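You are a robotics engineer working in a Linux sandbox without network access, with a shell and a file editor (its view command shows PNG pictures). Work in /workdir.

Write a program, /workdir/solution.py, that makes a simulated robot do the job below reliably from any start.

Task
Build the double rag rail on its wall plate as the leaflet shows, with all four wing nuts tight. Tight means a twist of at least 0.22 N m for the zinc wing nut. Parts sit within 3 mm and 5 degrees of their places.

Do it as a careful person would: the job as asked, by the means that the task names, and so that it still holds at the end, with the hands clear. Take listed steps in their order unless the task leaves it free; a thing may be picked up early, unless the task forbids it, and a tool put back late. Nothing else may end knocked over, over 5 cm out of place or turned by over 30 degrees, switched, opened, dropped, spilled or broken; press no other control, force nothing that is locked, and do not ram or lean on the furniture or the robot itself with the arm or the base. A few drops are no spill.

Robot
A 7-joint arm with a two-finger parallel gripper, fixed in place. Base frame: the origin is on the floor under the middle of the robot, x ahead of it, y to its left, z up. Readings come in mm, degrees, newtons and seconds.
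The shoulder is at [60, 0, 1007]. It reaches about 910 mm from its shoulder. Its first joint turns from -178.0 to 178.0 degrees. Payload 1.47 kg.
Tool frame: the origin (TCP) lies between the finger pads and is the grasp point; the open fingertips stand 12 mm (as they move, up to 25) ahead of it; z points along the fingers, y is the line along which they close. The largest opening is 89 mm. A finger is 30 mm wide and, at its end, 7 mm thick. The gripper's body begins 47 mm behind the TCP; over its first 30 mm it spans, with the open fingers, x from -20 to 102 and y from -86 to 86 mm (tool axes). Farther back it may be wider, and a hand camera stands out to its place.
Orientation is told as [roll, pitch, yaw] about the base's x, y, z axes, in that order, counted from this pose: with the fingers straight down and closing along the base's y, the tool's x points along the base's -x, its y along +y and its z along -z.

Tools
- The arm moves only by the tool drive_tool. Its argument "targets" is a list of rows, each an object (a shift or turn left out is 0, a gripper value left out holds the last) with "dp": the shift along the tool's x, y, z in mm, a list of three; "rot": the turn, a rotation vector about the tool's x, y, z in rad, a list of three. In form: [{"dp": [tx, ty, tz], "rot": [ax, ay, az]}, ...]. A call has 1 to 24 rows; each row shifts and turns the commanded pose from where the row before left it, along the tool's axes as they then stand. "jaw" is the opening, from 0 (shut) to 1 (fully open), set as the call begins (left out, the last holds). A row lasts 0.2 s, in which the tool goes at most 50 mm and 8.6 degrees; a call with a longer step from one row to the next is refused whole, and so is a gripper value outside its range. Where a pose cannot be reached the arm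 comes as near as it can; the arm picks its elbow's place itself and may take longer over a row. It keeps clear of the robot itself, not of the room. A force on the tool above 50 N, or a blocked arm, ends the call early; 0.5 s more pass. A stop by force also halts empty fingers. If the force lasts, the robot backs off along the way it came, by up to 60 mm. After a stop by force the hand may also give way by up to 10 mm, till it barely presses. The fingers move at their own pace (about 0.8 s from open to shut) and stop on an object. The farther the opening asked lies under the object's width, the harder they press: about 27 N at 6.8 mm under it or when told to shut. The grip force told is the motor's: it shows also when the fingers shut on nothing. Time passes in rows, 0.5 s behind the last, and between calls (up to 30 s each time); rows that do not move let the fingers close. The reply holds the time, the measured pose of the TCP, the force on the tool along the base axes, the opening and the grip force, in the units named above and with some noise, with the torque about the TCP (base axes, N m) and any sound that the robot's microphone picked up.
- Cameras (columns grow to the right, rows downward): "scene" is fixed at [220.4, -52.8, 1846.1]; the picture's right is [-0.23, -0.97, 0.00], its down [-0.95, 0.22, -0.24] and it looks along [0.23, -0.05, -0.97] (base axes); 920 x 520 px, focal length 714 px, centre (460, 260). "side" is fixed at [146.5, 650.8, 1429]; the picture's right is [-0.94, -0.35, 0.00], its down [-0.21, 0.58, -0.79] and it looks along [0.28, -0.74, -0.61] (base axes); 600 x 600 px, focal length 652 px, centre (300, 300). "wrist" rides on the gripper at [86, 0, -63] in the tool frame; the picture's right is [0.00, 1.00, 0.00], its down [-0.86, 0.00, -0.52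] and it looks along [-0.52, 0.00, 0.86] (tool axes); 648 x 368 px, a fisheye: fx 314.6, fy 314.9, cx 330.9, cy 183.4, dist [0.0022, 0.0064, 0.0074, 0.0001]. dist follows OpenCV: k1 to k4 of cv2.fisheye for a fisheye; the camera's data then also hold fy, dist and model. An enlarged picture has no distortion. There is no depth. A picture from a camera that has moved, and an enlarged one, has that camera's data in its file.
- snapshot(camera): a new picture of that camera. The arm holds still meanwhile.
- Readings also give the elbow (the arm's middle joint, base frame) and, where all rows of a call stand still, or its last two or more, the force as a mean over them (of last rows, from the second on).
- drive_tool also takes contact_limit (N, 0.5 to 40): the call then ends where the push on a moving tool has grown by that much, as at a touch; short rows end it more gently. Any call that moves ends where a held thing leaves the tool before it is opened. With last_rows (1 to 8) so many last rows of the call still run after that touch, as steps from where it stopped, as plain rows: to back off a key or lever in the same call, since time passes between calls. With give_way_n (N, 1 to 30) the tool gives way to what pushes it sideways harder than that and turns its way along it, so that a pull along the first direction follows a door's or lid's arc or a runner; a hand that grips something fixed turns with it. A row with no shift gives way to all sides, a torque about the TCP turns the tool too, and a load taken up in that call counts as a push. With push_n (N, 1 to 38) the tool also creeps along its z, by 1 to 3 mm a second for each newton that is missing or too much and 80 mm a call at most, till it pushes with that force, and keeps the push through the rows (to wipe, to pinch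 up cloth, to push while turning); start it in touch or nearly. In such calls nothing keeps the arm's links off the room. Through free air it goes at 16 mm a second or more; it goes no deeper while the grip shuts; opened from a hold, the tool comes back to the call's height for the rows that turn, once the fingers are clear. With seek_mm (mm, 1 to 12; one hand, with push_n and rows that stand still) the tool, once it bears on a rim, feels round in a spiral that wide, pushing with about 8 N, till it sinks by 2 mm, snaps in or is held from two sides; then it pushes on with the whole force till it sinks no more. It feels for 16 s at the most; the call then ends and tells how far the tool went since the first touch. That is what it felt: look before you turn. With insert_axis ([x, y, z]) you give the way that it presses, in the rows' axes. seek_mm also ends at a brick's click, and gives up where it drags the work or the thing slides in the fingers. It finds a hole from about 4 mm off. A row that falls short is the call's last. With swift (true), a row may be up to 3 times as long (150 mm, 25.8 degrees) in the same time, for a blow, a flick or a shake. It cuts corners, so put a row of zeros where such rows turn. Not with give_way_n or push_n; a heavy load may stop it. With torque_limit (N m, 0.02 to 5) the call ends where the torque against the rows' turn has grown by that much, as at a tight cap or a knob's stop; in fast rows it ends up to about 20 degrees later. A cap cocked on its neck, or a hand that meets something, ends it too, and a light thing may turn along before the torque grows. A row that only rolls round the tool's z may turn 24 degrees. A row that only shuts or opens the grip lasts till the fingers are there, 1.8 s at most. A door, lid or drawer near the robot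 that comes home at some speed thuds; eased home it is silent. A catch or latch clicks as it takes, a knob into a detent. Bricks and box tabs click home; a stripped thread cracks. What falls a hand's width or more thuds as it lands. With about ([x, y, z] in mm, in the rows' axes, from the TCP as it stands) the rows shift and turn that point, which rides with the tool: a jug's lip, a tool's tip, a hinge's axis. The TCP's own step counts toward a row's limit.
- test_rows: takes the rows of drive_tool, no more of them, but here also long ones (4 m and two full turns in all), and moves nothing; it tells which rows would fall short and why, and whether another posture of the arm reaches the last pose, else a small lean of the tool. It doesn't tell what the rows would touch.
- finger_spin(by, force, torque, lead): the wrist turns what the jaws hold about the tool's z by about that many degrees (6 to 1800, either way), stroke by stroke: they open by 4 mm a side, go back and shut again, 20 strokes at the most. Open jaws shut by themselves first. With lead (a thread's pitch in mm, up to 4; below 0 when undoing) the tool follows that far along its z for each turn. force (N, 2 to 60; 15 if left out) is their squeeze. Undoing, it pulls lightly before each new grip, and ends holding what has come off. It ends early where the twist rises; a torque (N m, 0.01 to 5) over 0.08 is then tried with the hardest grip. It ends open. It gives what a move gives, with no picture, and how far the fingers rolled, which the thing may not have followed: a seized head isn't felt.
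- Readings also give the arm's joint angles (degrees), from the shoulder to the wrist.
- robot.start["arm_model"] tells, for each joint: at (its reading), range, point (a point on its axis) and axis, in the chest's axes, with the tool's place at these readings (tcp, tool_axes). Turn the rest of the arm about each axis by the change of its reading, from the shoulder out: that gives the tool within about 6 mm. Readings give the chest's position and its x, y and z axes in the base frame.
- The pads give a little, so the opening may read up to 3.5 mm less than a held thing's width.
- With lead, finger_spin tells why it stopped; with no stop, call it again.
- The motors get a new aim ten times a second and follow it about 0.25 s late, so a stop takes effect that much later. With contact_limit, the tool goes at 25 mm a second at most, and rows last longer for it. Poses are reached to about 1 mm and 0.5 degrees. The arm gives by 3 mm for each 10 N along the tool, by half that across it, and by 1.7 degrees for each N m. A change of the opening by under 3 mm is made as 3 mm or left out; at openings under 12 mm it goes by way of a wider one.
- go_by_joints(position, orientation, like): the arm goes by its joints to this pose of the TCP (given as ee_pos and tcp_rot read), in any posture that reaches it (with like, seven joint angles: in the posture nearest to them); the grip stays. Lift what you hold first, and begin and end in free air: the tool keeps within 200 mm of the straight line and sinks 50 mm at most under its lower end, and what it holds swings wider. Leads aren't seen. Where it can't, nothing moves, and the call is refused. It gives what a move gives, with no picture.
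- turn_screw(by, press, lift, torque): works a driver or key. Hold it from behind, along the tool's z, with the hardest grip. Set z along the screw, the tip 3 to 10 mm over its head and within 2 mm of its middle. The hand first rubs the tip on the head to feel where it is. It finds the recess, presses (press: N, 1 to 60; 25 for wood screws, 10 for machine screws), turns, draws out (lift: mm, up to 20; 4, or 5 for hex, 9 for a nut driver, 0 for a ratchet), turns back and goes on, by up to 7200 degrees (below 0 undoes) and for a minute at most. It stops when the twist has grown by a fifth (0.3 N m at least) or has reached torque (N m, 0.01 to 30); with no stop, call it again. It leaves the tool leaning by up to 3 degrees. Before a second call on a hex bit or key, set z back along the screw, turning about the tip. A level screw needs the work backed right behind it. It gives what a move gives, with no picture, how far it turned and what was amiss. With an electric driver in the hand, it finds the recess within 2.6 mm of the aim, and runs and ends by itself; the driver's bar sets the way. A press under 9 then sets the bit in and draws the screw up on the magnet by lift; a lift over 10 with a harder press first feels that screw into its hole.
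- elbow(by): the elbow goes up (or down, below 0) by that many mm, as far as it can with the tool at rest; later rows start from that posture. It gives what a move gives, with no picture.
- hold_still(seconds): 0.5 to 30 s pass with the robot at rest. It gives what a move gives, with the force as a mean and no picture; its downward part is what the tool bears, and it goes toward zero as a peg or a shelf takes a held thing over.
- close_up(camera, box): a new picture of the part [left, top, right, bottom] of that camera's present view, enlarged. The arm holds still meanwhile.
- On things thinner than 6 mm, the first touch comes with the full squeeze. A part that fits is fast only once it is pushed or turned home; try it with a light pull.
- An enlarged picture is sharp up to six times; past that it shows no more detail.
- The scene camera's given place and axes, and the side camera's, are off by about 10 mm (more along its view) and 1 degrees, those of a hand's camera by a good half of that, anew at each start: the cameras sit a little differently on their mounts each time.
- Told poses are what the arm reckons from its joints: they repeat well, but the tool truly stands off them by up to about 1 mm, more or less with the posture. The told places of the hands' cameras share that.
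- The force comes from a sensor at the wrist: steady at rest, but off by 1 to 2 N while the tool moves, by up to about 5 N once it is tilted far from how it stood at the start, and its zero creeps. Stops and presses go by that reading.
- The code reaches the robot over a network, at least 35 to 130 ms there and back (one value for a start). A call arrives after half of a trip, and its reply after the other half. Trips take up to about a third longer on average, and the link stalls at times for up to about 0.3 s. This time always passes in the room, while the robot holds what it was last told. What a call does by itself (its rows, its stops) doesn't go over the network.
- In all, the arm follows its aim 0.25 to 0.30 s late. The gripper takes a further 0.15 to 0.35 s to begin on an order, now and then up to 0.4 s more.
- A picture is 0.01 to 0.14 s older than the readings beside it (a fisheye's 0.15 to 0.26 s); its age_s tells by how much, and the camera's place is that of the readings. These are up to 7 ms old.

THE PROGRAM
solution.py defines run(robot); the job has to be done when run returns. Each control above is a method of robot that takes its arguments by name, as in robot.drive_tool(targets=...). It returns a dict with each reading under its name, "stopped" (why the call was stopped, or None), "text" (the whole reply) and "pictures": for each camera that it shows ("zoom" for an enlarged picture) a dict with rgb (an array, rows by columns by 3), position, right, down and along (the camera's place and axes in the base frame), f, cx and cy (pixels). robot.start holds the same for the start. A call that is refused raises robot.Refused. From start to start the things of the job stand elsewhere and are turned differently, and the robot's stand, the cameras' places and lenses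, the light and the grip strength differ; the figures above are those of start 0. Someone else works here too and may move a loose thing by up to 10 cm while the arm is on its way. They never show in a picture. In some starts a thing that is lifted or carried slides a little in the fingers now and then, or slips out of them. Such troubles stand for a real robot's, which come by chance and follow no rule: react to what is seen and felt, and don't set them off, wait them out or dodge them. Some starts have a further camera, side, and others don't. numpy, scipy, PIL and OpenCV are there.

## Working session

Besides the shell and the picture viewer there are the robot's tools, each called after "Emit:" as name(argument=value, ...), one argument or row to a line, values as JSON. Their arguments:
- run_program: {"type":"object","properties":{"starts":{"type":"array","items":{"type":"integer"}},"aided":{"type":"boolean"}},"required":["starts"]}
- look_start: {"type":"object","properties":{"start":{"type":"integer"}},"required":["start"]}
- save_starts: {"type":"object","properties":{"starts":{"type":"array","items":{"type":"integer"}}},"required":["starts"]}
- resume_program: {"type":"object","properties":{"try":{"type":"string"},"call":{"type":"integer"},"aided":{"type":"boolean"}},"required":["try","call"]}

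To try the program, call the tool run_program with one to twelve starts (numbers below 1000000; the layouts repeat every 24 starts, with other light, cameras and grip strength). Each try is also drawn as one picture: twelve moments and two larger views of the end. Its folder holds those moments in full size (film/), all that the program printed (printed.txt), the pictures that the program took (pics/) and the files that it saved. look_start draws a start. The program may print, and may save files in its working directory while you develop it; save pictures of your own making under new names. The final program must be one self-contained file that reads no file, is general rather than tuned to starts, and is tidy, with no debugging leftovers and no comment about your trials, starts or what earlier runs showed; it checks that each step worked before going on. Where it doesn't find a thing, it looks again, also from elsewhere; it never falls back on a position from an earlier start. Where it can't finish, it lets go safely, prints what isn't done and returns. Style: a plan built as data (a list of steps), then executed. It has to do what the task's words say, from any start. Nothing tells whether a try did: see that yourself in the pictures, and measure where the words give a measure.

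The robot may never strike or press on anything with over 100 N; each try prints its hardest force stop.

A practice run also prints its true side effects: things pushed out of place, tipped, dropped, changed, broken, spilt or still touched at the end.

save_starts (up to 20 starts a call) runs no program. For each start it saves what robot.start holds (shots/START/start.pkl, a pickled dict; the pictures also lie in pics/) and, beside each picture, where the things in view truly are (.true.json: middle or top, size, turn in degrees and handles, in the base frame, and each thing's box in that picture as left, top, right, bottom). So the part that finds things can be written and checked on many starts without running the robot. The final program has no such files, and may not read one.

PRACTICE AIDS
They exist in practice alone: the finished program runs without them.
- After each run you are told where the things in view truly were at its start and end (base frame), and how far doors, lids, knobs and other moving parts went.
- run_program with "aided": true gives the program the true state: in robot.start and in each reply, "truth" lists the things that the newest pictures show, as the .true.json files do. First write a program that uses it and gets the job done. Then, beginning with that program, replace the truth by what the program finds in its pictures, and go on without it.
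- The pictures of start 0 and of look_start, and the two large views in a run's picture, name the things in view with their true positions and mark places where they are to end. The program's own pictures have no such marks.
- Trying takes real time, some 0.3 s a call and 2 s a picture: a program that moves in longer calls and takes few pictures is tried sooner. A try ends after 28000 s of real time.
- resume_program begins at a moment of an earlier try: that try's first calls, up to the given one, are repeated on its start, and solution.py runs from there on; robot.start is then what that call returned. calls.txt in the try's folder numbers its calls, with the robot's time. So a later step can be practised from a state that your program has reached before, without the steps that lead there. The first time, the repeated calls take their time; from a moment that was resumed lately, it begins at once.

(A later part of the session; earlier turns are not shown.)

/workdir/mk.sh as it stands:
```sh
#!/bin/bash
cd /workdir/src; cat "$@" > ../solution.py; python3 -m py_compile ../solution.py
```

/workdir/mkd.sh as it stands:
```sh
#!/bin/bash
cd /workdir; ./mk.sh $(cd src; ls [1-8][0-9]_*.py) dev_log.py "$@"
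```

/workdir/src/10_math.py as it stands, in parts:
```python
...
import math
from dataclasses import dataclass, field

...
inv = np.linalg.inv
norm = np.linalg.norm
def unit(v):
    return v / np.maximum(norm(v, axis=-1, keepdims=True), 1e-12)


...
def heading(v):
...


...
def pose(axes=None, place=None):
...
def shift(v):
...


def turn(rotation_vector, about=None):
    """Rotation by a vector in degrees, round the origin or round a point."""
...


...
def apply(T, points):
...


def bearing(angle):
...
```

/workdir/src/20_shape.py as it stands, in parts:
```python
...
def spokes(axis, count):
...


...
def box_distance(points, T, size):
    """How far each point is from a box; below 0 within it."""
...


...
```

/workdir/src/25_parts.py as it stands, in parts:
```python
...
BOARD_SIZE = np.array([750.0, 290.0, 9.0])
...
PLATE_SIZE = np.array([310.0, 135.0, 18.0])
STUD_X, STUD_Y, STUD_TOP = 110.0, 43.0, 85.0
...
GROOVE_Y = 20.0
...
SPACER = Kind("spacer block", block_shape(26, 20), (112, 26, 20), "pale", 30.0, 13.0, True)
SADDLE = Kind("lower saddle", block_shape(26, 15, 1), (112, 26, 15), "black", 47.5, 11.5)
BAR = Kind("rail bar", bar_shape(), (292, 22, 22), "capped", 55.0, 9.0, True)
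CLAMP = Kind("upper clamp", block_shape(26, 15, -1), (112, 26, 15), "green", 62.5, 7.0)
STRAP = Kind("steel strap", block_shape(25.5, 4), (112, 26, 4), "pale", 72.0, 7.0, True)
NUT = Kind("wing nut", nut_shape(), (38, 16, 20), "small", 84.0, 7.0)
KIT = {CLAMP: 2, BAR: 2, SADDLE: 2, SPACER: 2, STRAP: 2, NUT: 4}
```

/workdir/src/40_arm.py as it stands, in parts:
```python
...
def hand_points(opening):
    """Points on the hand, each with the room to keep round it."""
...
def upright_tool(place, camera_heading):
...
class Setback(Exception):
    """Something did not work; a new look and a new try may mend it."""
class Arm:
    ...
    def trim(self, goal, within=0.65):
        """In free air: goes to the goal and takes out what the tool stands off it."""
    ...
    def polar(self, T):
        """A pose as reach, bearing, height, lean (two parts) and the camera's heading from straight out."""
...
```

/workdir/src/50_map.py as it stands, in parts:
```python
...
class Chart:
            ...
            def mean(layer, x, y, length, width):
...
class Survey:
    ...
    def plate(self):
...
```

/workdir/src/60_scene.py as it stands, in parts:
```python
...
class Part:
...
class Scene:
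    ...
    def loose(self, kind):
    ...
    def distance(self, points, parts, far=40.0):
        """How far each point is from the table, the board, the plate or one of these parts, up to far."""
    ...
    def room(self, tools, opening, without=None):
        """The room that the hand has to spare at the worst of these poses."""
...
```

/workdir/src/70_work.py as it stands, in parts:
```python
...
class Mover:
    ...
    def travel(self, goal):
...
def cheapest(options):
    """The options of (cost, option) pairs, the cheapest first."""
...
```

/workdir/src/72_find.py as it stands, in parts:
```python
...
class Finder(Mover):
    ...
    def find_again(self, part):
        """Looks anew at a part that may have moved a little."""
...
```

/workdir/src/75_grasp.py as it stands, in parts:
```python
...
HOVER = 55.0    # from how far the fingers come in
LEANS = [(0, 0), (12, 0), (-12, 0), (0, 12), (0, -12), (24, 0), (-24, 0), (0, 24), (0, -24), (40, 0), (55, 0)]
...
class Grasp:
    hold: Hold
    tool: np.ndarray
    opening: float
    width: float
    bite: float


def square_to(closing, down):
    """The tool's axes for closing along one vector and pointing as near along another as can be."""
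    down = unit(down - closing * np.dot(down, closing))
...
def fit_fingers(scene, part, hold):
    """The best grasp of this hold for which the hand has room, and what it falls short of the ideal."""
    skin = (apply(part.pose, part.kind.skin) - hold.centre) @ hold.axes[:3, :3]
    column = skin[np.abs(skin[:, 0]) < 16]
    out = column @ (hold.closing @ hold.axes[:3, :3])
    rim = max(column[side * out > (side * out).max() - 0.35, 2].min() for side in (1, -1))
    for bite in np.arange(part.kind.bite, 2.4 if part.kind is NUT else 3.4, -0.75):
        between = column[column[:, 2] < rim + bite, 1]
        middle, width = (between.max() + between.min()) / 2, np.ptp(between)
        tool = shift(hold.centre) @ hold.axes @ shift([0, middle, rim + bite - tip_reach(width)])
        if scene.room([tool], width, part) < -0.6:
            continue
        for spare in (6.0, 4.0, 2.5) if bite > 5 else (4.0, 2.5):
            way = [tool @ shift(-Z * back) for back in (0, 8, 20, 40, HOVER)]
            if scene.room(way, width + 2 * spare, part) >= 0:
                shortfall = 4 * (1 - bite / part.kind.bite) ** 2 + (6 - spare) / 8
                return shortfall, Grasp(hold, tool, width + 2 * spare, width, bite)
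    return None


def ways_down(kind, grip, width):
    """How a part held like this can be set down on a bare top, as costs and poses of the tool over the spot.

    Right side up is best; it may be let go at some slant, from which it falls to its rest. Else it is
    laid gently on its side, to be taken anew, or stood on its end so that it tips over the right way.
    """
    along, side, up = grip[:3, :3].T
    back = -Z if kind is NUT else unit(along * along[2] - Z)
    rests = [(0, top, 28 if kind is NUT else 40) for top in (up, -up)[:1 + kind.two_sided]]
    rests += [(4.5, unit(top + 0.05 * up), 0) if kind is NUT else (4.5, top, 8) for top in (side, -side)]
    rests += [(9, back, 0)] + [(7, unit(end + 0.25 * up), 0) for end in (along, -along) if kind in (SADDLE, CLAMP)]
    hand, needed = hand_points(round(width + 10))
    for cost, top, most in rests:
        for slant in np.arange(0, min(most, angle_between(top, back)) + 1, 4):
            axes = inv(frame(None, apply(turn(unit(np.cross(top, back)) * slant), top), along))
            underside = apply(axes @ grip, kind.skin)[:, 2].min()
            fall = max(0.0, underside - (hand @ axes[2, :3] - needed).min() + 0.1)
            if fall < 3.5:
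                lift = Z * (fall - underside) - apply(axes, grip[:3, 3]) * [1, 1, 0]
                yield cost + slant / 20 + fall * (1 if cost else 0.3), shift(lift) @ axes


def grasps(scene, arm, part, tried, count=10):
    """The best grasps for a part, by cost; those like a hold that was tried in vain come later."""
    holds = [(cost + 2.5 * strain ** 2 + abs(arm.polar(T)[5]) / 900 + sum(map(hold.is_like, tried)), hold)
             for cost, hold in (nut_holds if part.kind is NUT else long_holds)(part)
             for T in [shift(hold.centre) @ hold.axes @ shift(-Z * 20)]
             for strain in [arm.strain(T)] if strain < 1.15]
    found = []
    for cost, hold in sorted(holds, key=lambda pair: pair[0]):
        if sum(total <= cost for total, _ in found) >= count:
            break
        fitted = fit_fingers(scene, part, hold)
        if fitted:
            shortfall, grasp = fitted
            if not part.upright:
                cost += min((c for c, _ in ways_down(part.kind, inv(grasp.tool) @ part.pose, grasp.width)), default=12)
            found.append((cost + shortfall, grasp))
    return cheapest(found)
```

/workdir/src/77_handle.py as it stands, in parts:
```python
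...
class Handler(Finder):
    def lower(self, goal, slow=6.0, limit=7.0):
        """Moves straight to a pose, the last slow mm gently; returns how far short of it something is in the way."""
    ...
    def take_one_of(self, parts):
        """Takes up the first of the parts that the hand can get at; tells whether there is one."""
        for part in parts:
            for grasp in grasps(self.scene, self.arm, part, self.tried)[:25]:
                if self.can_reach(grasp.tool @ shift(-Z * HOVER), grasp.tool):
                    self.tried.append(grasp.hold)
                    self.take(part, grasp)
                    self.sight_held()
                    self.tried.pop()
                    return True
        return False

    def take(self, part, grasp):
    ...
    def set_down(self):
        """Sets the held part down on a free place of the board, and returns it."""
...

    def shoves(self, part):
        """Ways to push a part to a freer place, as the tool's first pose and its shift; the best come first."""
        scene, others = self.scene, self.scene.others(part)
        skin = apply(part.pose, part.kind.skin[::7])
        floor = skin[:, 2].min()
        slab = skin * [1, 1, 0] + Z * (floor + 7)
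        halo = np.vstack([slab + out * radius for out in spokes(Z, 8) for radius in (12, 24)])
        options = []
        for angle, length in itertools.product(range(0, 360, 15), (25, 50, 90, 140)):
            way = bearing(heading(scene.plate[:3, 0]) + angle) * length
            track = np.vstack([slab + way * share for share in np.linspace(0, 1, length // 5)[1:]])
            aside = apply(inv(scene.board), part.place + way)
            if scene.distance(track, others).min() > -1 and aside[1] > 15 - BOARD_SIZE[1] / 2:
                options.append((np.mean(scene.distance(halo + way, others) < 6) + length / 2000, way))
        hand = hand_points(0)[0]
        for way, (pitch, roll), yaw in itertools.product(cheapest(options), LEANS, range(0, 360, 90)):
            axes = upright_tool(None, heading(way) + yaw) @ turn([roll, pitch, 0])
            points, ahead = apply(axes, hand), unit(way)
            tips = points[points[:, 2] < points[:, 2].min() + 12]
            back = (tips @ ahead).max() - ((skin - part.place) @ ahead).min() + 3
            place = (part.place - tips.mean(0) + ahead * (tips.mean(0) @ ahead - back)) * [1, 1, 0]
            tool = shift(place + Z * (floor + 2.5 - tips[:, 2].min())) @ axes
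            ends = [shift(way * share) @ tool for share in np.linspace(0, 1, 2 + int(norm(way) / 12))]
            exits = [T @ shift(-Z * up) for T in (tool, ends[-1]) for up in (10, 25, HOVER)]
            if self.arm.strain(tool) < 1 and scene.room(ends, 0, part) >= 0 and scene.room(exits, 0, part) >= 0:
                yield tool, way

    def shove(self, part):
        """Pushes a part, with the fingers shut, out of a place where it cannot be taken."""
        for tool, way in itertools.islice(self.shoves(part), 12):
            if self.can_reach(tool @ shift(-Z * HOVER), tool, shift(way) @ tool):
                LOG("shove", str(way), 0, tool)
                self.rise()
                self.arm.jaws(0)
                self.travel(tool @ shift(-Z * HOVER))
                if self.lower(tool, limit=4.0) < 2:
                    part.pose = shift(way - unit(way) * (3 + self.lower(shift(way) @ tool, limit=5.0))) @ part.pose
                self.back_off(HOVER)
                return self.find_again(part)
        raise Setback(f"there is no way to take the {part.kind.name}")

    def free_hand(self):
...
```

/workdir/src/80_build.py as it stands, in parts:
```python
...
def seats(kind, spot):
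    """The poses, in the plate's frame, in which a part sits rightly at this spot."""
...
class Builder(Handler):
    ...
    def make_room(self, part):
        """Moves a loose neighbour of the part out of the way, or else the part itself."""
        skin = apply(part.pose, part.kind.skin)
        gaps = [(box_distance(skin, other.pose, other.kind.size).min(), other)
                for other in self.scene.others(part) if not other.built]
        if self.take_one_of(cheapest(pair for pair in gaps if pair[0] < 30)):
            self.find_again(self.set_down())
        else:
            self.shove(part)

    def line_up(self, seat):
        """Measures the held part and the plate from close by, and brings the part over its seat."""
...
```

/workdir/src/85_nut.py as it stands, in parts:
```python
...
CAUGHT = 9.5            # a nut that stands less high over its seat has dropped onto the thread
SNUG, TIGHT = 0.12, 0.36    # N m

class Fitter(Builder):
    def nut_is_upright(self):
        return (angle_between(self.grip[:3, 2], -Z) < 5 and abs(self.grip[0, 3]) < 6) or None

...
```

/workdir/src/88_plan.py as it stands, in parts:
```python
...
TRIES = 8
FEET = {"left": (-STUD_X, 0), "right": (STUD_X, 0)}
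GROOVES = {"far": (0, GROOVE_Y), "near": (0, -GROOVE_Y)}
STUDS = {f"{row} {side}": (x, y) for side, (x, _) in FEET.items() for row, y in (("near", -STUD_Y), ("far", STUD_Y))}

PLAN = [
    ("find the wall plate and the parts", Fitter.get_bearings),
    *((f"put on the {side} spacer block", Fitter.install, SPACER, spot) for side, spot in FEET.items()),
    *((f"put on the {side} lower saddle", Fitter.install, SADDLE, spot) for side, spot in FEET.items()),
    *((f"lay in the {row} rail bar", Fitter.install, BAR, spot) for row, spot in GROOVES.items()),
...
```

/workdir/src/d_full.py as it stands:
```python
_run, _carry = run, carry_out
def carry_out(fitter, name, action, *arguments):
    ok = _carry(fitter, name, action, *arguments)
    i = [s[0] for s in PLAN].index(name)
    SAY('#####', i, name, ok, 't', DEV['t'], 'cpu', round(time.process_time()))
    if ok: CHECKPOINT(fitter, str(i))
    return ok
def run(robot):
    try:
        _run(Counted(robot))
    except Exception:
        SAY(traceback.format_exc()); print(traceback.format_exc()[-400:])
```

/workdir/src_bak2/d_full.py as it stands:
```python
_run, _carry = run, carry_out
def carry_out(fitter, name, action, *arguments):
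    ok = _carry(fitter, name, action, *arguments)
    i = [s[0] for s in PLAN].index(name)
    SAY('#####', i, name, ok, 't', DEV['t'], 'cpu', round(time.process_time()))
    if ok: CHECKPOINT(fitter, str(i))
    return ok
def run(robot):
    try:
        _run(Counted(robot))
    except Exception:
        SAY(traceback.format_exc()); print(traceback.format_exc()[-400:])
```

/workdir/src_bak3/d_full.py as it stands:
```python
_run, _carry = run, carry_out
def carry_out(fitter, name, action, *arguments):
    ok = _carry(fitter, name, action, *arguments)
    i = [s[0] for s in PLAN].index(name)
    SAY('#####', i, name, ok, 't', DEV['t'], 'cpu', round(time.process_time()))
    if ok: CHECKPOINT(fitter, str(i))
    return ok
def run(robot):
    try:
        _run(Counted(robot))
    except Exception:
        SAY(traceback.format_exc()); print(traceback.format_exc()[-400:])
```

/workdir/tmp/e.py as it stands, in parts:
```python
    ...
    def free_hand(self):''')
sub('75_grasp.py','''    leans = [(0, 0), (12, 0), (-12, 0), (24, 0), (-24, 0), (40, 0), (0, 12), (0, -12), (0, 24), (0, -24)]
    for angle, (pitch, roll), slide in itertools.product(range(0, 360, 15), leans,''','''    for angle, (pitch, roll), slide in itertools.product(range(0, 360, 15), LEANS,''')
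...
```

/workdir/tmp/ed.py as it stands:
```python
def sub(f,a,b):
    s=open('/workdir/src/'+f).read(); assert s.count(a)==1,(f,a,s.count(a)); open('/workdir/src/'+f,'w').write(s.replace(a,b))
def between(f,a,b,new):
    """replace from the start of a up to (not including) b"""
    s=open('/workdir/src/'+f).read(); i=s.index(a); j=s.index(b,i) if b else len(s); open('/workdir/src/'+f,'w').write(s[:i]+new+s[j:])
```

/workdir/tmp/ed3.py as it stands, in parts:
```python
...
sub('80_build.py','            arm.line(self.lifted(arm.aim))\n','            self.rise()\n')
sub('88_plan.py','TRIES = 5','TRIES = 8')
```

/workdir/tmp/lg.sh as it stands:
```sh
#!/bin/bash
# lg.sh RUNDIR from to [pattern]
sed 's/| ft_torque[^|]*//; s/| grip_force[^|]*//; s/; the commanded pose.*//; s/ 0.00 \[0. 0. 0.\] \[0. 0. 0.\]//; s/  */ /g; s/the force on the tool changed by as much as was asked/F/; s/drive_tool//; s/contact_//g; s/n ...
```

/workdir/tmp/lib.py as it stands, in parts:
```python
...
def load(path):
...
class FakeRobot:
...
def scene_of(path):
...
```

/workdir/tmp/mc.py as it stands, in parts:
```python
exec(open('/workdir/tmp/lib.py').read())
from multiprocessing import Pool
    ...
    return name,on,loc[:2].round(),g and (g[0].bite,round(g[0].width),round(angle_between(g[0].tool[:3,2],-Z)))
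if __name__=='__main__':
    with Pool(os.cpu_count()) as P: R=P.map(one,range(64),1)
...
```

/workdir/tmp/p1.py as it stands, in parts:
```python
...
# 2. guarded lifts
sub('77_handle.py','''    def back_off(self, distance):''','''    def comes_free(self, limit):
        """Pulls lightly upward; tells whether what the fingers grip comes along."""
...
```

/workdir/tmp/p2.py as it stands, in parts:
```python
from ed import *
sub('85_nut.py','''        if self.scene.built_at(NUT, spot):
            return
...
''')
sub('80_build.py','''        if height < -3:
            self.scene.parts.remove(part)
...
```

```bash
cd /workdir; n=$(grep '!!!\|missed' runs/032_start13/log.txt | head -1); tail -5 runs/032_start13/log.txt | cut -c1-100; tmp/lg.sh 032_start13 62 90 ' (grasp|shut|held|examine|hover|call) ' 170 | grep -v 'call.*jaw'
```

```text
 74 c1008 t1529 grasp open 49 width 37 bite 5.5 polar [ 358.    1.  774.    0.    0. -166.] 0.00 [-9
 75 c1013 t1558 hover wing nut 0.64 [427.3   8.1 755.7] [85.6 99.3 56.2] moved [ 0.1 -0.1  0.1] [ 0.
 76 c1017 t1566 shut width 38.1 force 23.6 [0.7, -0.9, 2.6] 0.00 [-8.4 -0.1 17.9] [-43.7 -48.8  87. 
 77 c1021 t1572 held wing nut 0.58 [-7.8  0.4 17.4] [-43.4 -49.9  87.8] moved [ 0.6  0.5 -0.5] [ 0.3
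 78 c1025 t1576 held wing nut 0.57 [-8.1  0.3 17.6] [-43.4 -50.   87.8] moved [-0.2 -0.   0.2] [ 0.1
 63 c920 t1386 examine wing nut 0.49 [ 376.2 -317.6 757. ] [ 86.2 -24.7 1.3]
 64 c921 t1386 grasp open 45 width 37 bite 3.25 polar [447. -45. 779. -22. -22. -50.] 0.00 [-11.8 -0.7 18.7] [-46.7 43.6 -62.9]
 65 c925 t1412 hover wing nut 0.50 [ 376.1 -317.9 757. ] [ 85. -24.2 0.9] moved [-0.1 -0.3 0. ] [-1.2 0.7 -0.2]
 66 c929 t1421 shut width 13.5 force 23.6 [-2.0, 1.6, 5.2] 0.00 [-13. -1.5 17.7] [-47.6 44.7 -63.4]
 68 c963 t1465 examine wing nut 0.52 [ 368.9 -314.6 757.1] [ 70.6 -57.7 -35.4]
 69 c964 t1465 grasp open 49 width 37 bite 5.5 polar [345. 3. 776. -6. -8. -34.] 0.00 [ 3.6 0. 19.9] [-63.4 62.6 -73.8]
 70 c968 t1479 hover wing nut 0.41 [412.4 17.3 757.2] [80. 45.6 45.1] moved [ 1.8 2. -0. ] [ 0. 0.4 -0.8]
 call 971  {'limit': (4.368240888334652)} t: 1486.1 | ee_pos: [406.4, 20.9, 774.0] | tcp_rot: [0.1, 10.0, 149.1] | force: [-1.0, 0.0, 1.7] | gripper_width: 49.5 | stopped
 71 c972 t1488 shut width 16.8 force 23.9 [2.7, 8.4, 14.7] 0.00 [-1.7 7.8 23.2] [-64.1 60. -74.4]
 73 c1007 t1529 examine wing nut 0.46 [427.1 8.2 755.6] [86. 99.5 55.7]
 74 c1008 t1529 grasp open 49 width 37 bite 5.5 polar [ 358. 1. 774. 0. 0. -166.] 0.00 [-9. 0.3 18.6] [-43.5 -48.7 87.3]
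 75 c1013 t1558 hover wing nut 0.64 [427.3 8.1 755.7] [85.6 99.3 56.2] moved [ 0.1 -0.1 0.1] [ 0.1 -0.6 0.2]
 76 c1017 t1566 shut width 38.1 force 23.6 [0.7, -0.9, 2.6] 0.00 [-8.4 -0.1 17.9] [-43.7 -48.8 87. ]
 77 c1021 t1572 held wing nut 0.58 [-7.8 0.4 17.4] [-43.4 -49.9 87.8] moved [ 0.6 0.5 -0.5] [ 0.3 -0.4 1.2]
 78 c1025 t1576 held wing nut 0.57 [-8.1 0.3 17.6] [-43.4 -50. 87.8] moved [-0.2 -0. 0.2] [ 0.1 0. -0. ]
```

```bash
cd /workdir; grep 'call 971' runs/032_start13/log.txt; grep -E '^ *(96[5-9]|97[0-3]|33[0-5]|32[7-9])\b' runs/032_start13/calls.txt | cut -c1-260; python3 tmp/mont.py 32 - 65 70
```

```text
   call 971 drive_tool {'contact_limit': np.float64(4.368240888334652)} t: 1486.1 | ee_pos: [406.4, 20.9, 774.0] | tcp_rot: [0.1, 10.0, 149.1] | contact_force: [-1.0, 0.0, 1.7] | ft_torque: [0.02, 0.05, 0.03] | gripper_width: 49.5 | grip_force: 0.0 | stopped in row 21: the force on the tool changed by as much as was asked; the commanded pose now lies on the row's line, as far along as the tool got
327 434.0 s close_up
328 434.9 s drive_tool
329 435.8 s drive_tool
330 436.9 s hold_still
331 437.8 s drive_tool
332 438.9 s hold_still
333 439.7 s drive_tool
334 440.9 s hold_still
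335 443.1 s drive_tool
965 1474.6 s drive_tool
966 1477.7 s drive_tool
967 1478.8 s hold_still
968 1479.0 s close_up
969 1479.8 s drive_tool
970 1481.0 s hold_still
971 1486.1 s drive_tool
972 1487.8 s drive_tool
973 1489.7 s drive_tool
```

View /workdir/tmp/a.png

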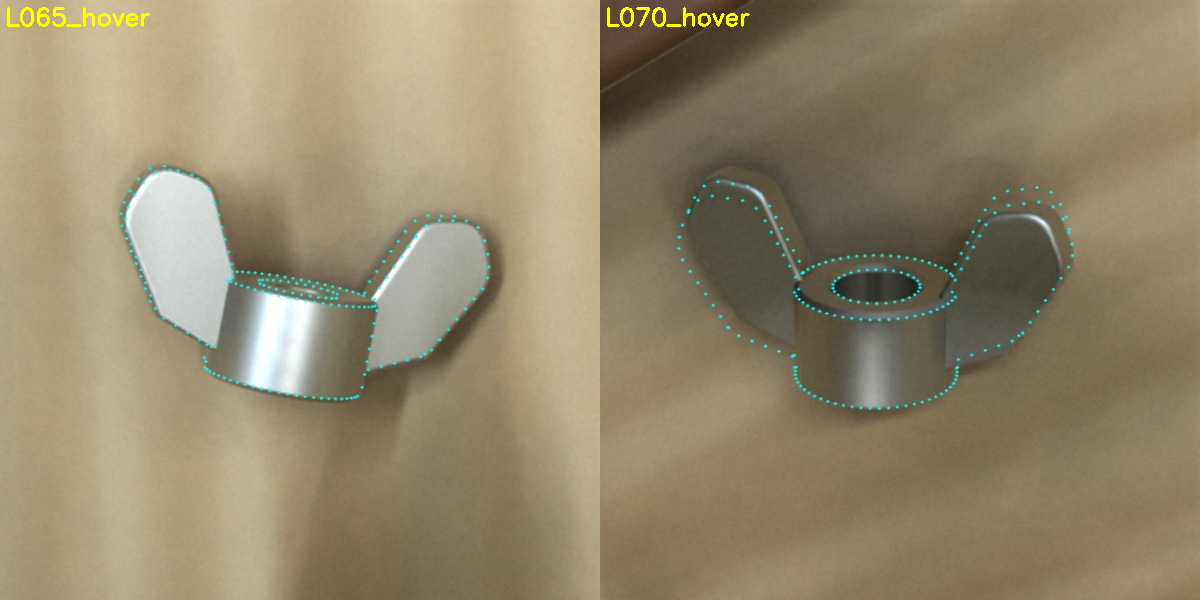

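```bash
cd /workdir/tmp; cat > p3.py <<'P'
from ed import *
sub('75_grasp.py','''    rests += [(4.5, unit(top + 0.05 * up), 0) if kind is NUT else (4.5, top, 8) for top in (side, -side)]''',
 '''    rests += [(4.5, unit(top - 0.07 * up), 0) if kind is NUT else (4.5, top, 8) for top in (side, -side)]''')
sub('75_grasp.py','''    bite: float


def square_to''','''    bite: float
    cost: float


def square_to''')
sub('75_grasp.py','''"""The best grasp of this hold for which the hand has room, and what it falls short of the ideal."""''',
 '''"""The best grasp of this hold for which the hand has room, or None; it costs what it falls short of the ideal."""''')
sub('75_grasp.py','''return shortfall, Grasp(hold, tool, width + 2 * spare, width, bite)''','''return Grasp(hold, tool, width + 2 * spare, width, bite, shortfall)''')
between('75_grasp.py','def grasps(',None,'''def grasps(scene, arm, part, tried, enough=10):
    """The best grasps for a part, by cost; those like a hold that was tried in vain come later."""
    holds = [(cost + 2.5 * strain ** 2 + abs(arm.polar(T)[5]) / 900 + sum(map(hold.is_like, tried)), hold)
             for cost, hold in (nut_holds if part.kind is NUT else long_holds)(part)
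             for T in [shift(hold.centre) @ hold.axes @ shift(-Z * 20)]
             for strain in [arm.strain(T)] if strain < 1.15]
    found = []
    for cost, hold in sorted(holds, key=lambda pair: pair[0]):
        if sum(grasp.cost <= cost for grasp in found) >= enough:
            break
        grasp = fit_fingers(scene, part, hold)
        if grasp:
            if not part.upright:
                cost += min((c for c, _ in ways_down(part.kind, inv(grasp.tool) @ part.pose, grasp.width)), default=12)
            grasp.cost += cost
            found.append(grasp)
    return sorted(found, key=lambda grasp: grasp.cost)


''')
between('77_handle.py','    def shoves(','    def shove(','''    def shoves(self, part):
        """Ways to push a part to a freer place, as the tool's first pose and its shift; the best come first."""
        scene, others = self.scene, self.scene.others(part)
        skin = apply(part.pose, part.kind.skin[::7])
        floor = skin[:, 2].min()
        slab = skin * [1, 1, 0] + Z * (floor + 7)
        funnel = np.vstack([slab[::9] + out * radius + Z * height for out in spokes(Z, 12)
                            for radius, height in ((12, 0), (24, 0), (45, 30), (70, 55), (95, 70))])
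        options = []
        for angle, length in itertools.product(range(0, 360, 15), (25, 50, 90, 140, 200)):
            way = bearing(heading(scene.plate[:3, 0]) + angle) * length
            track = np.vstack([slab + way * share for share in np.linspace(0, 1, length // 5)[1:]])
            aside = apply(inv(scene.board), part.place + way)
            if scene.distance(track, others).min() > -1 and aside[1] > 15 - BOARD_SIZE[1] / 2:
                options.append((np.mean(scene.distance(funnel + way, others) < 6) + length / 4000, way))
        hand = hand_points(0)[0]
        for way, (pitch, roll), yaw in itertools.product(cheapest(options), LEANS, range(0, 360, 90)):
            axes = upright_tool(None, heading(way) + yaw) @ turn([roll, pitch, 0])
            points, ahead = apply(axes, hand), unit(way)
            tips = points[points[:, 2] < points[:, 2].min() + 12]
            back = (tips @ ahead).max() - ((skin - part.place) @ ahead).min() + 3
            place = (part.place - tips.mean(0) + ahead * (tips.mean(0) @ ahead - back)) * [1, 1, 0]
            for aside in (0, -5, 5):
                tool = shift(place + np.cross(Z, ahead) * aside + Z * (floor + 2.5 - tips[:, 2].min())) @ axes
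                path = [shift(way * share) @ tool for share in np.linspace(0, 1, 2 + int(norm(way) / 12))]
                exits = [T @ shift(-Z * up) for T in (tool, path[-1]) for up in (10, 25, HOVER)]
                if self.arm.strain(tool) < 1 and all(scene.room([T], 0, part) >= 0 for T in path + exits):
                    yield tool, way

''')
sub('77_handle.py','''                self.travel(tool @ shift(-Z * HOVER))
                if self.lower(tool, limit=4.0) < 2:''','''                self.travel(tool @ shift(-Z * HOVER))
                self.arm.trim(self.arm.aim)
                if self.lower(tool, limit=4.0) < 2:''')
P
python3 p3.py; cat > t2.py <<'P'
exec(open('/workdir/tmp/lib.py').read())
LOG=lambda *a,**k:None
st0=pickle.load(open('/workdir/shots/8/start.pkl','rb'))
M=Handler(FakeRobot(st0)); M.scene,st=scene_of('/workdir/runs/031_start8/state_15.pkl'); M.eye.mount=st['mount']
S=M.scene
nut=S.loose(NUT)[0]
def rep(tag):
    t=time.time(); g=grasps(S,M.arm,nut,[],1); print(tag,len(g),[(round(x.cost,1),float(x.bite),round(x.width),M.arm.polar(x.tool).round()) for x in g[:2]],round(time.time()-t))
def sh(tag):
    t=time.time(); r=next(M.shoves(nut),None); print(tag,'shove',r and (M.arm.polar(r[0]).round(),r[1]),round(time.time()-t))
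    if r:
        p0=nut.pose; nut.pose=shift(r[1])@p0; rep('   after'); nut.pose=p0
for k in range(2):
    sh('all')
    P0=S.parts; S.parts=[nut]; rep('unbuilt'); sh('unbuilt'); S.parts=P0
    nut.pose=pose(Rotation.from_rotvec([53.3,129.7,73.2],degrees=True).as_matrix(),[620.6,31.9,746.6])
P
python3 t2.py
```

```text
all shove (array([548.,   2., 771.,  24.,  -1.,  88.]), array([ -0.01, -50.  ,   0.  ])) 3
   after 1 [(np.float64(22.0), 3.25, 35, array([552.,  -6., 769.,   3., -24.,   6.]))] 22
unbuilt 2 [(np.float64(14.5), 4.0, 36, array([ 557.,   -1.,  765.,    0.,   -0., -170.])), (np.float64(14.7), 4.0, 36, array([ 560.,   -1.,  765.,    0.,   -0., -170.]))] 9
unbuilt shove (array([555.,  -5., 767.,   0.,  -0.,  95.]), array([  0.06, 200.  ,   0.  ])) 0
   after 15 [(np.float64(9.6), 2.5, 37, array([588.,  19., 770.,  -8., -10.,  -9.])), (np.float64(12.2), 2.5, 37, array([584.,  19., 771.,  -8., -20.,  -8.]))] 3
all shove None 5
unbuilt 0 [] 5
unbuilt shove (array([ 564.,   -0.,  767.,    0.,    0., -165.]), array([-6.46, 24.15,  0.  ])) 1
   after 1 [(np.float64(22.5), 2.5, 18, array([562.,   5., 767.,   0.,  -0., 145.]))] 5
```

```bash
cd /workdir/tmp; cat > p4.py <<'P'
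from ed import *
sub('88_plan.py','''FEET = {"left": (-STUD_X, 0), "right": (STUD_X, 0)}
GROOVES = {"far": (0, GROOVE_Y), "near": (0, -GROOVE_Y)}
STUDS = {f"{row} {side}": (x, y) for side, (x, _) in FEET.items() for row, y in (("near", -STUD_Y), ("far", STUD_Y))}
''','')
sub('25_parts.py','''KIT = {CLAMP: 2, BAR: 2, SADDLE: 2, SPACER: 2, STRAP: 2, NUT: 4}
''','''
FEET = {"left": (-STUD_X, 0), "right": (STUD_X, 0)}
GROOVES = {"far": (0, GROOVE_Y), "near": (0, -GROOVE_Y)}
STUDS = {f"{row} {side}": (x, y) for side, (x, _) in FEET.items() for row, y in (("near", -STUD_Y), ("far", STUD_Y))}
SPOTS = {CLAMP: FEET, BAR: GROOVES, SADDLE: FEET, SPACER: FEET, STRAP: FEET, NUT: STUDS}    # where on the plate
KIT = {kind: len(spots) for kind, spots in SPOTS.items()}
''')
sub('88_plan.py','''    ("find the wall plate and the parts", Fitter.get_bearings),
''','''    ("find the wall plate and the parts", Fitter.get_bearings),
    ("move aside the wing nuts that the rail would shut in", Fitter.move_nuts_aside),
''')
sub('85_nut.py','''    def nut_is_upright(self):''','''    def move_nuts_aside(self):
        """Brings nuts that are easier to get at now than beside the finished rail to a free place."""
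        scene = self.scene
        rail = [Part(kind, scene.plate @ seats(kind, spot)[0], True) for kind in KIT for spot in SPOTS[kind].values()]

        def effort(nut, parts):
            found = grasps(replace(scene, parts=parts), self.arm, nut, [], 1)
            return found[0].cost if found else math.inf

        for nut in scene.loose(NUT):
            for _ in range(3):
                later = effort(nut, rail) if box_distance(nut.place[None], scene.plate, PLATE_SIZE)[0] < 90 else 0
                if later < AWKWARD:
                    break
                if effort(nut, scene.parts) < later - 2 and self.take_one_of([nut]):
                    self.find_again(self.set_down())
                    break
                if later < math.inf or not self.shove(nut):
                    break
                nut = self.find_again(nut)

    def nut_is_upright(self):''')
sub('85_nut.py','''SNUG, TIGHT''','''AWKWARD = 12.0          # the cost of a grasp that may well fail
SNUG, TIGHT''')
sub('10_math.py','import dataclass, field','import dataclass, field, replace')
sub('77_handle.py','''"""Pushes a part, with the fingers shut, out of a place where it cannot be taken."""''','''"""Pushes a part, with the fingers shut, out of a place where it cannot be taken; tells whether it could."""''')
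sub('77_handle.py','''                return self.find_again(part)
        raise Setback(f"there is no way to take the {part.kind.name}")
''','''                return True
        return False
''')
sub('80_build.py','''        else:
            self.shove(part)
''','''        elif self.shove(part):
            self.find_again(part)
        else:
            raise Setback(f"there is no way to take the {part.kind.name}")
''')
P
python3 p4.py; cat > t3.py <<'P'
exec(open('/workdir/tmp/lib.py').read())
LOG=lambda *a,**k:None
from multiprocessing import Pool
def one(f):
    s=int(f.split('start')[1].split('/')[0])
    st0=pickle.load(open(f'/workdir/shots/{s%24}/start.pkl','rb'))
    M=Handler(FakeRobot(st0)); M.scene,st=scene_of(f); M.eye.mount=st['mount']; S=M.scene
    rail=[Part(kind, S.plate @ seats(kind, spot)[0], True) for kind in KIT for spot in SPOTS[kind].values()]
    def effort(nut,parts):
        g=grasps(replace(S,parts=parts),M.arm,nut,[],1); return round(float(g[0].cost),1) if g else None
    return s,[(round(box_distance(n.place[None], S.plate, PLATE_SIZE)[0]),effort(n,S.parts),effort(n,rail)) for n in S.loose(NUT)]
if __name__=='__main__':
    with Pool(2) as P:
        for r in P.map(one,sorted(glob.glob('/workdir/runs/0[23]1_*/state_0.pkl')),1): print(r)
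P
python3 t3.py
```

```text
(10, [(281, 1.5, 1.5), (42, 1.7, 1.7), (44, 2.8, 2.8), (194, 2.0, 2.0)])
(18, [(141, 3.4, 3.4), (195, 13.8, 13.8), (40, 3.0, 7.2), (152, 8.3, 8.3)])
(2, [(167, 3.6, 3.6), (144, 1.3, 1.3), (49, 1.3, 1.3), (228, 15.9, 15.9)])
(21, [(49, 1.4, 8.6), (208, 1.5, 1.5), (110, 1.4, 1.4), (54, 3.9, 4.5)])
(4, [(102, 1.4, 1.4), (140, 1.3, 1.3), (169, 14.1, 14.1), (221, 2.5, 2.5)])
(7, [(75, 9.0, 9.0), (133, 1.6, 1.6), (104, 1.5, 1.5), (130, 1.3, 1.3)])
(10, [(281, 1.6, 1.6), (44, 2.8, 2.8), (42, 1.7, 1.7), (194, 2.6, 2.6)])
(12, [(236, 2.5, 2.5), (238, 6.0, 6.0), (101, 3.7, 3.7), (189, 15.0, 15.0)])
(13, [(249, 5.9, 5.9), (32, 4.8, 5.5), (174, 2.7, 2.7), (89, 14.2, 14.2)])
(14, [(179, 2.5, 2.5), (100, 2.9, 2.7), (140, 2.8, 2.8), (142, 2.4, 2.4)])
(2, [(167, 3.6, 3.6), (144, 1.3, 1.3), (49, 1.3, 1.3), (228, 15.8, 15.8)])
(4, [(102, 1.4, 1.4), (139, 1.3, 1.3), (169, 14.1, 14.1), (221, 2.7, 2.7)])
(8, [(164, 5.8, 5.8), (245, 1.4, 1.4), (138, 2.4, 2.4), (30, 14.5, None)])
(9, [(259, 12.8, 12.8), (229, 13.6, 13.6), (226, 13.5, 13.5), (120, 1.5, 1.4)])
```

```bash
cd /workdir; ./mkd.sh d_full.py
```

```text
(no output)
```

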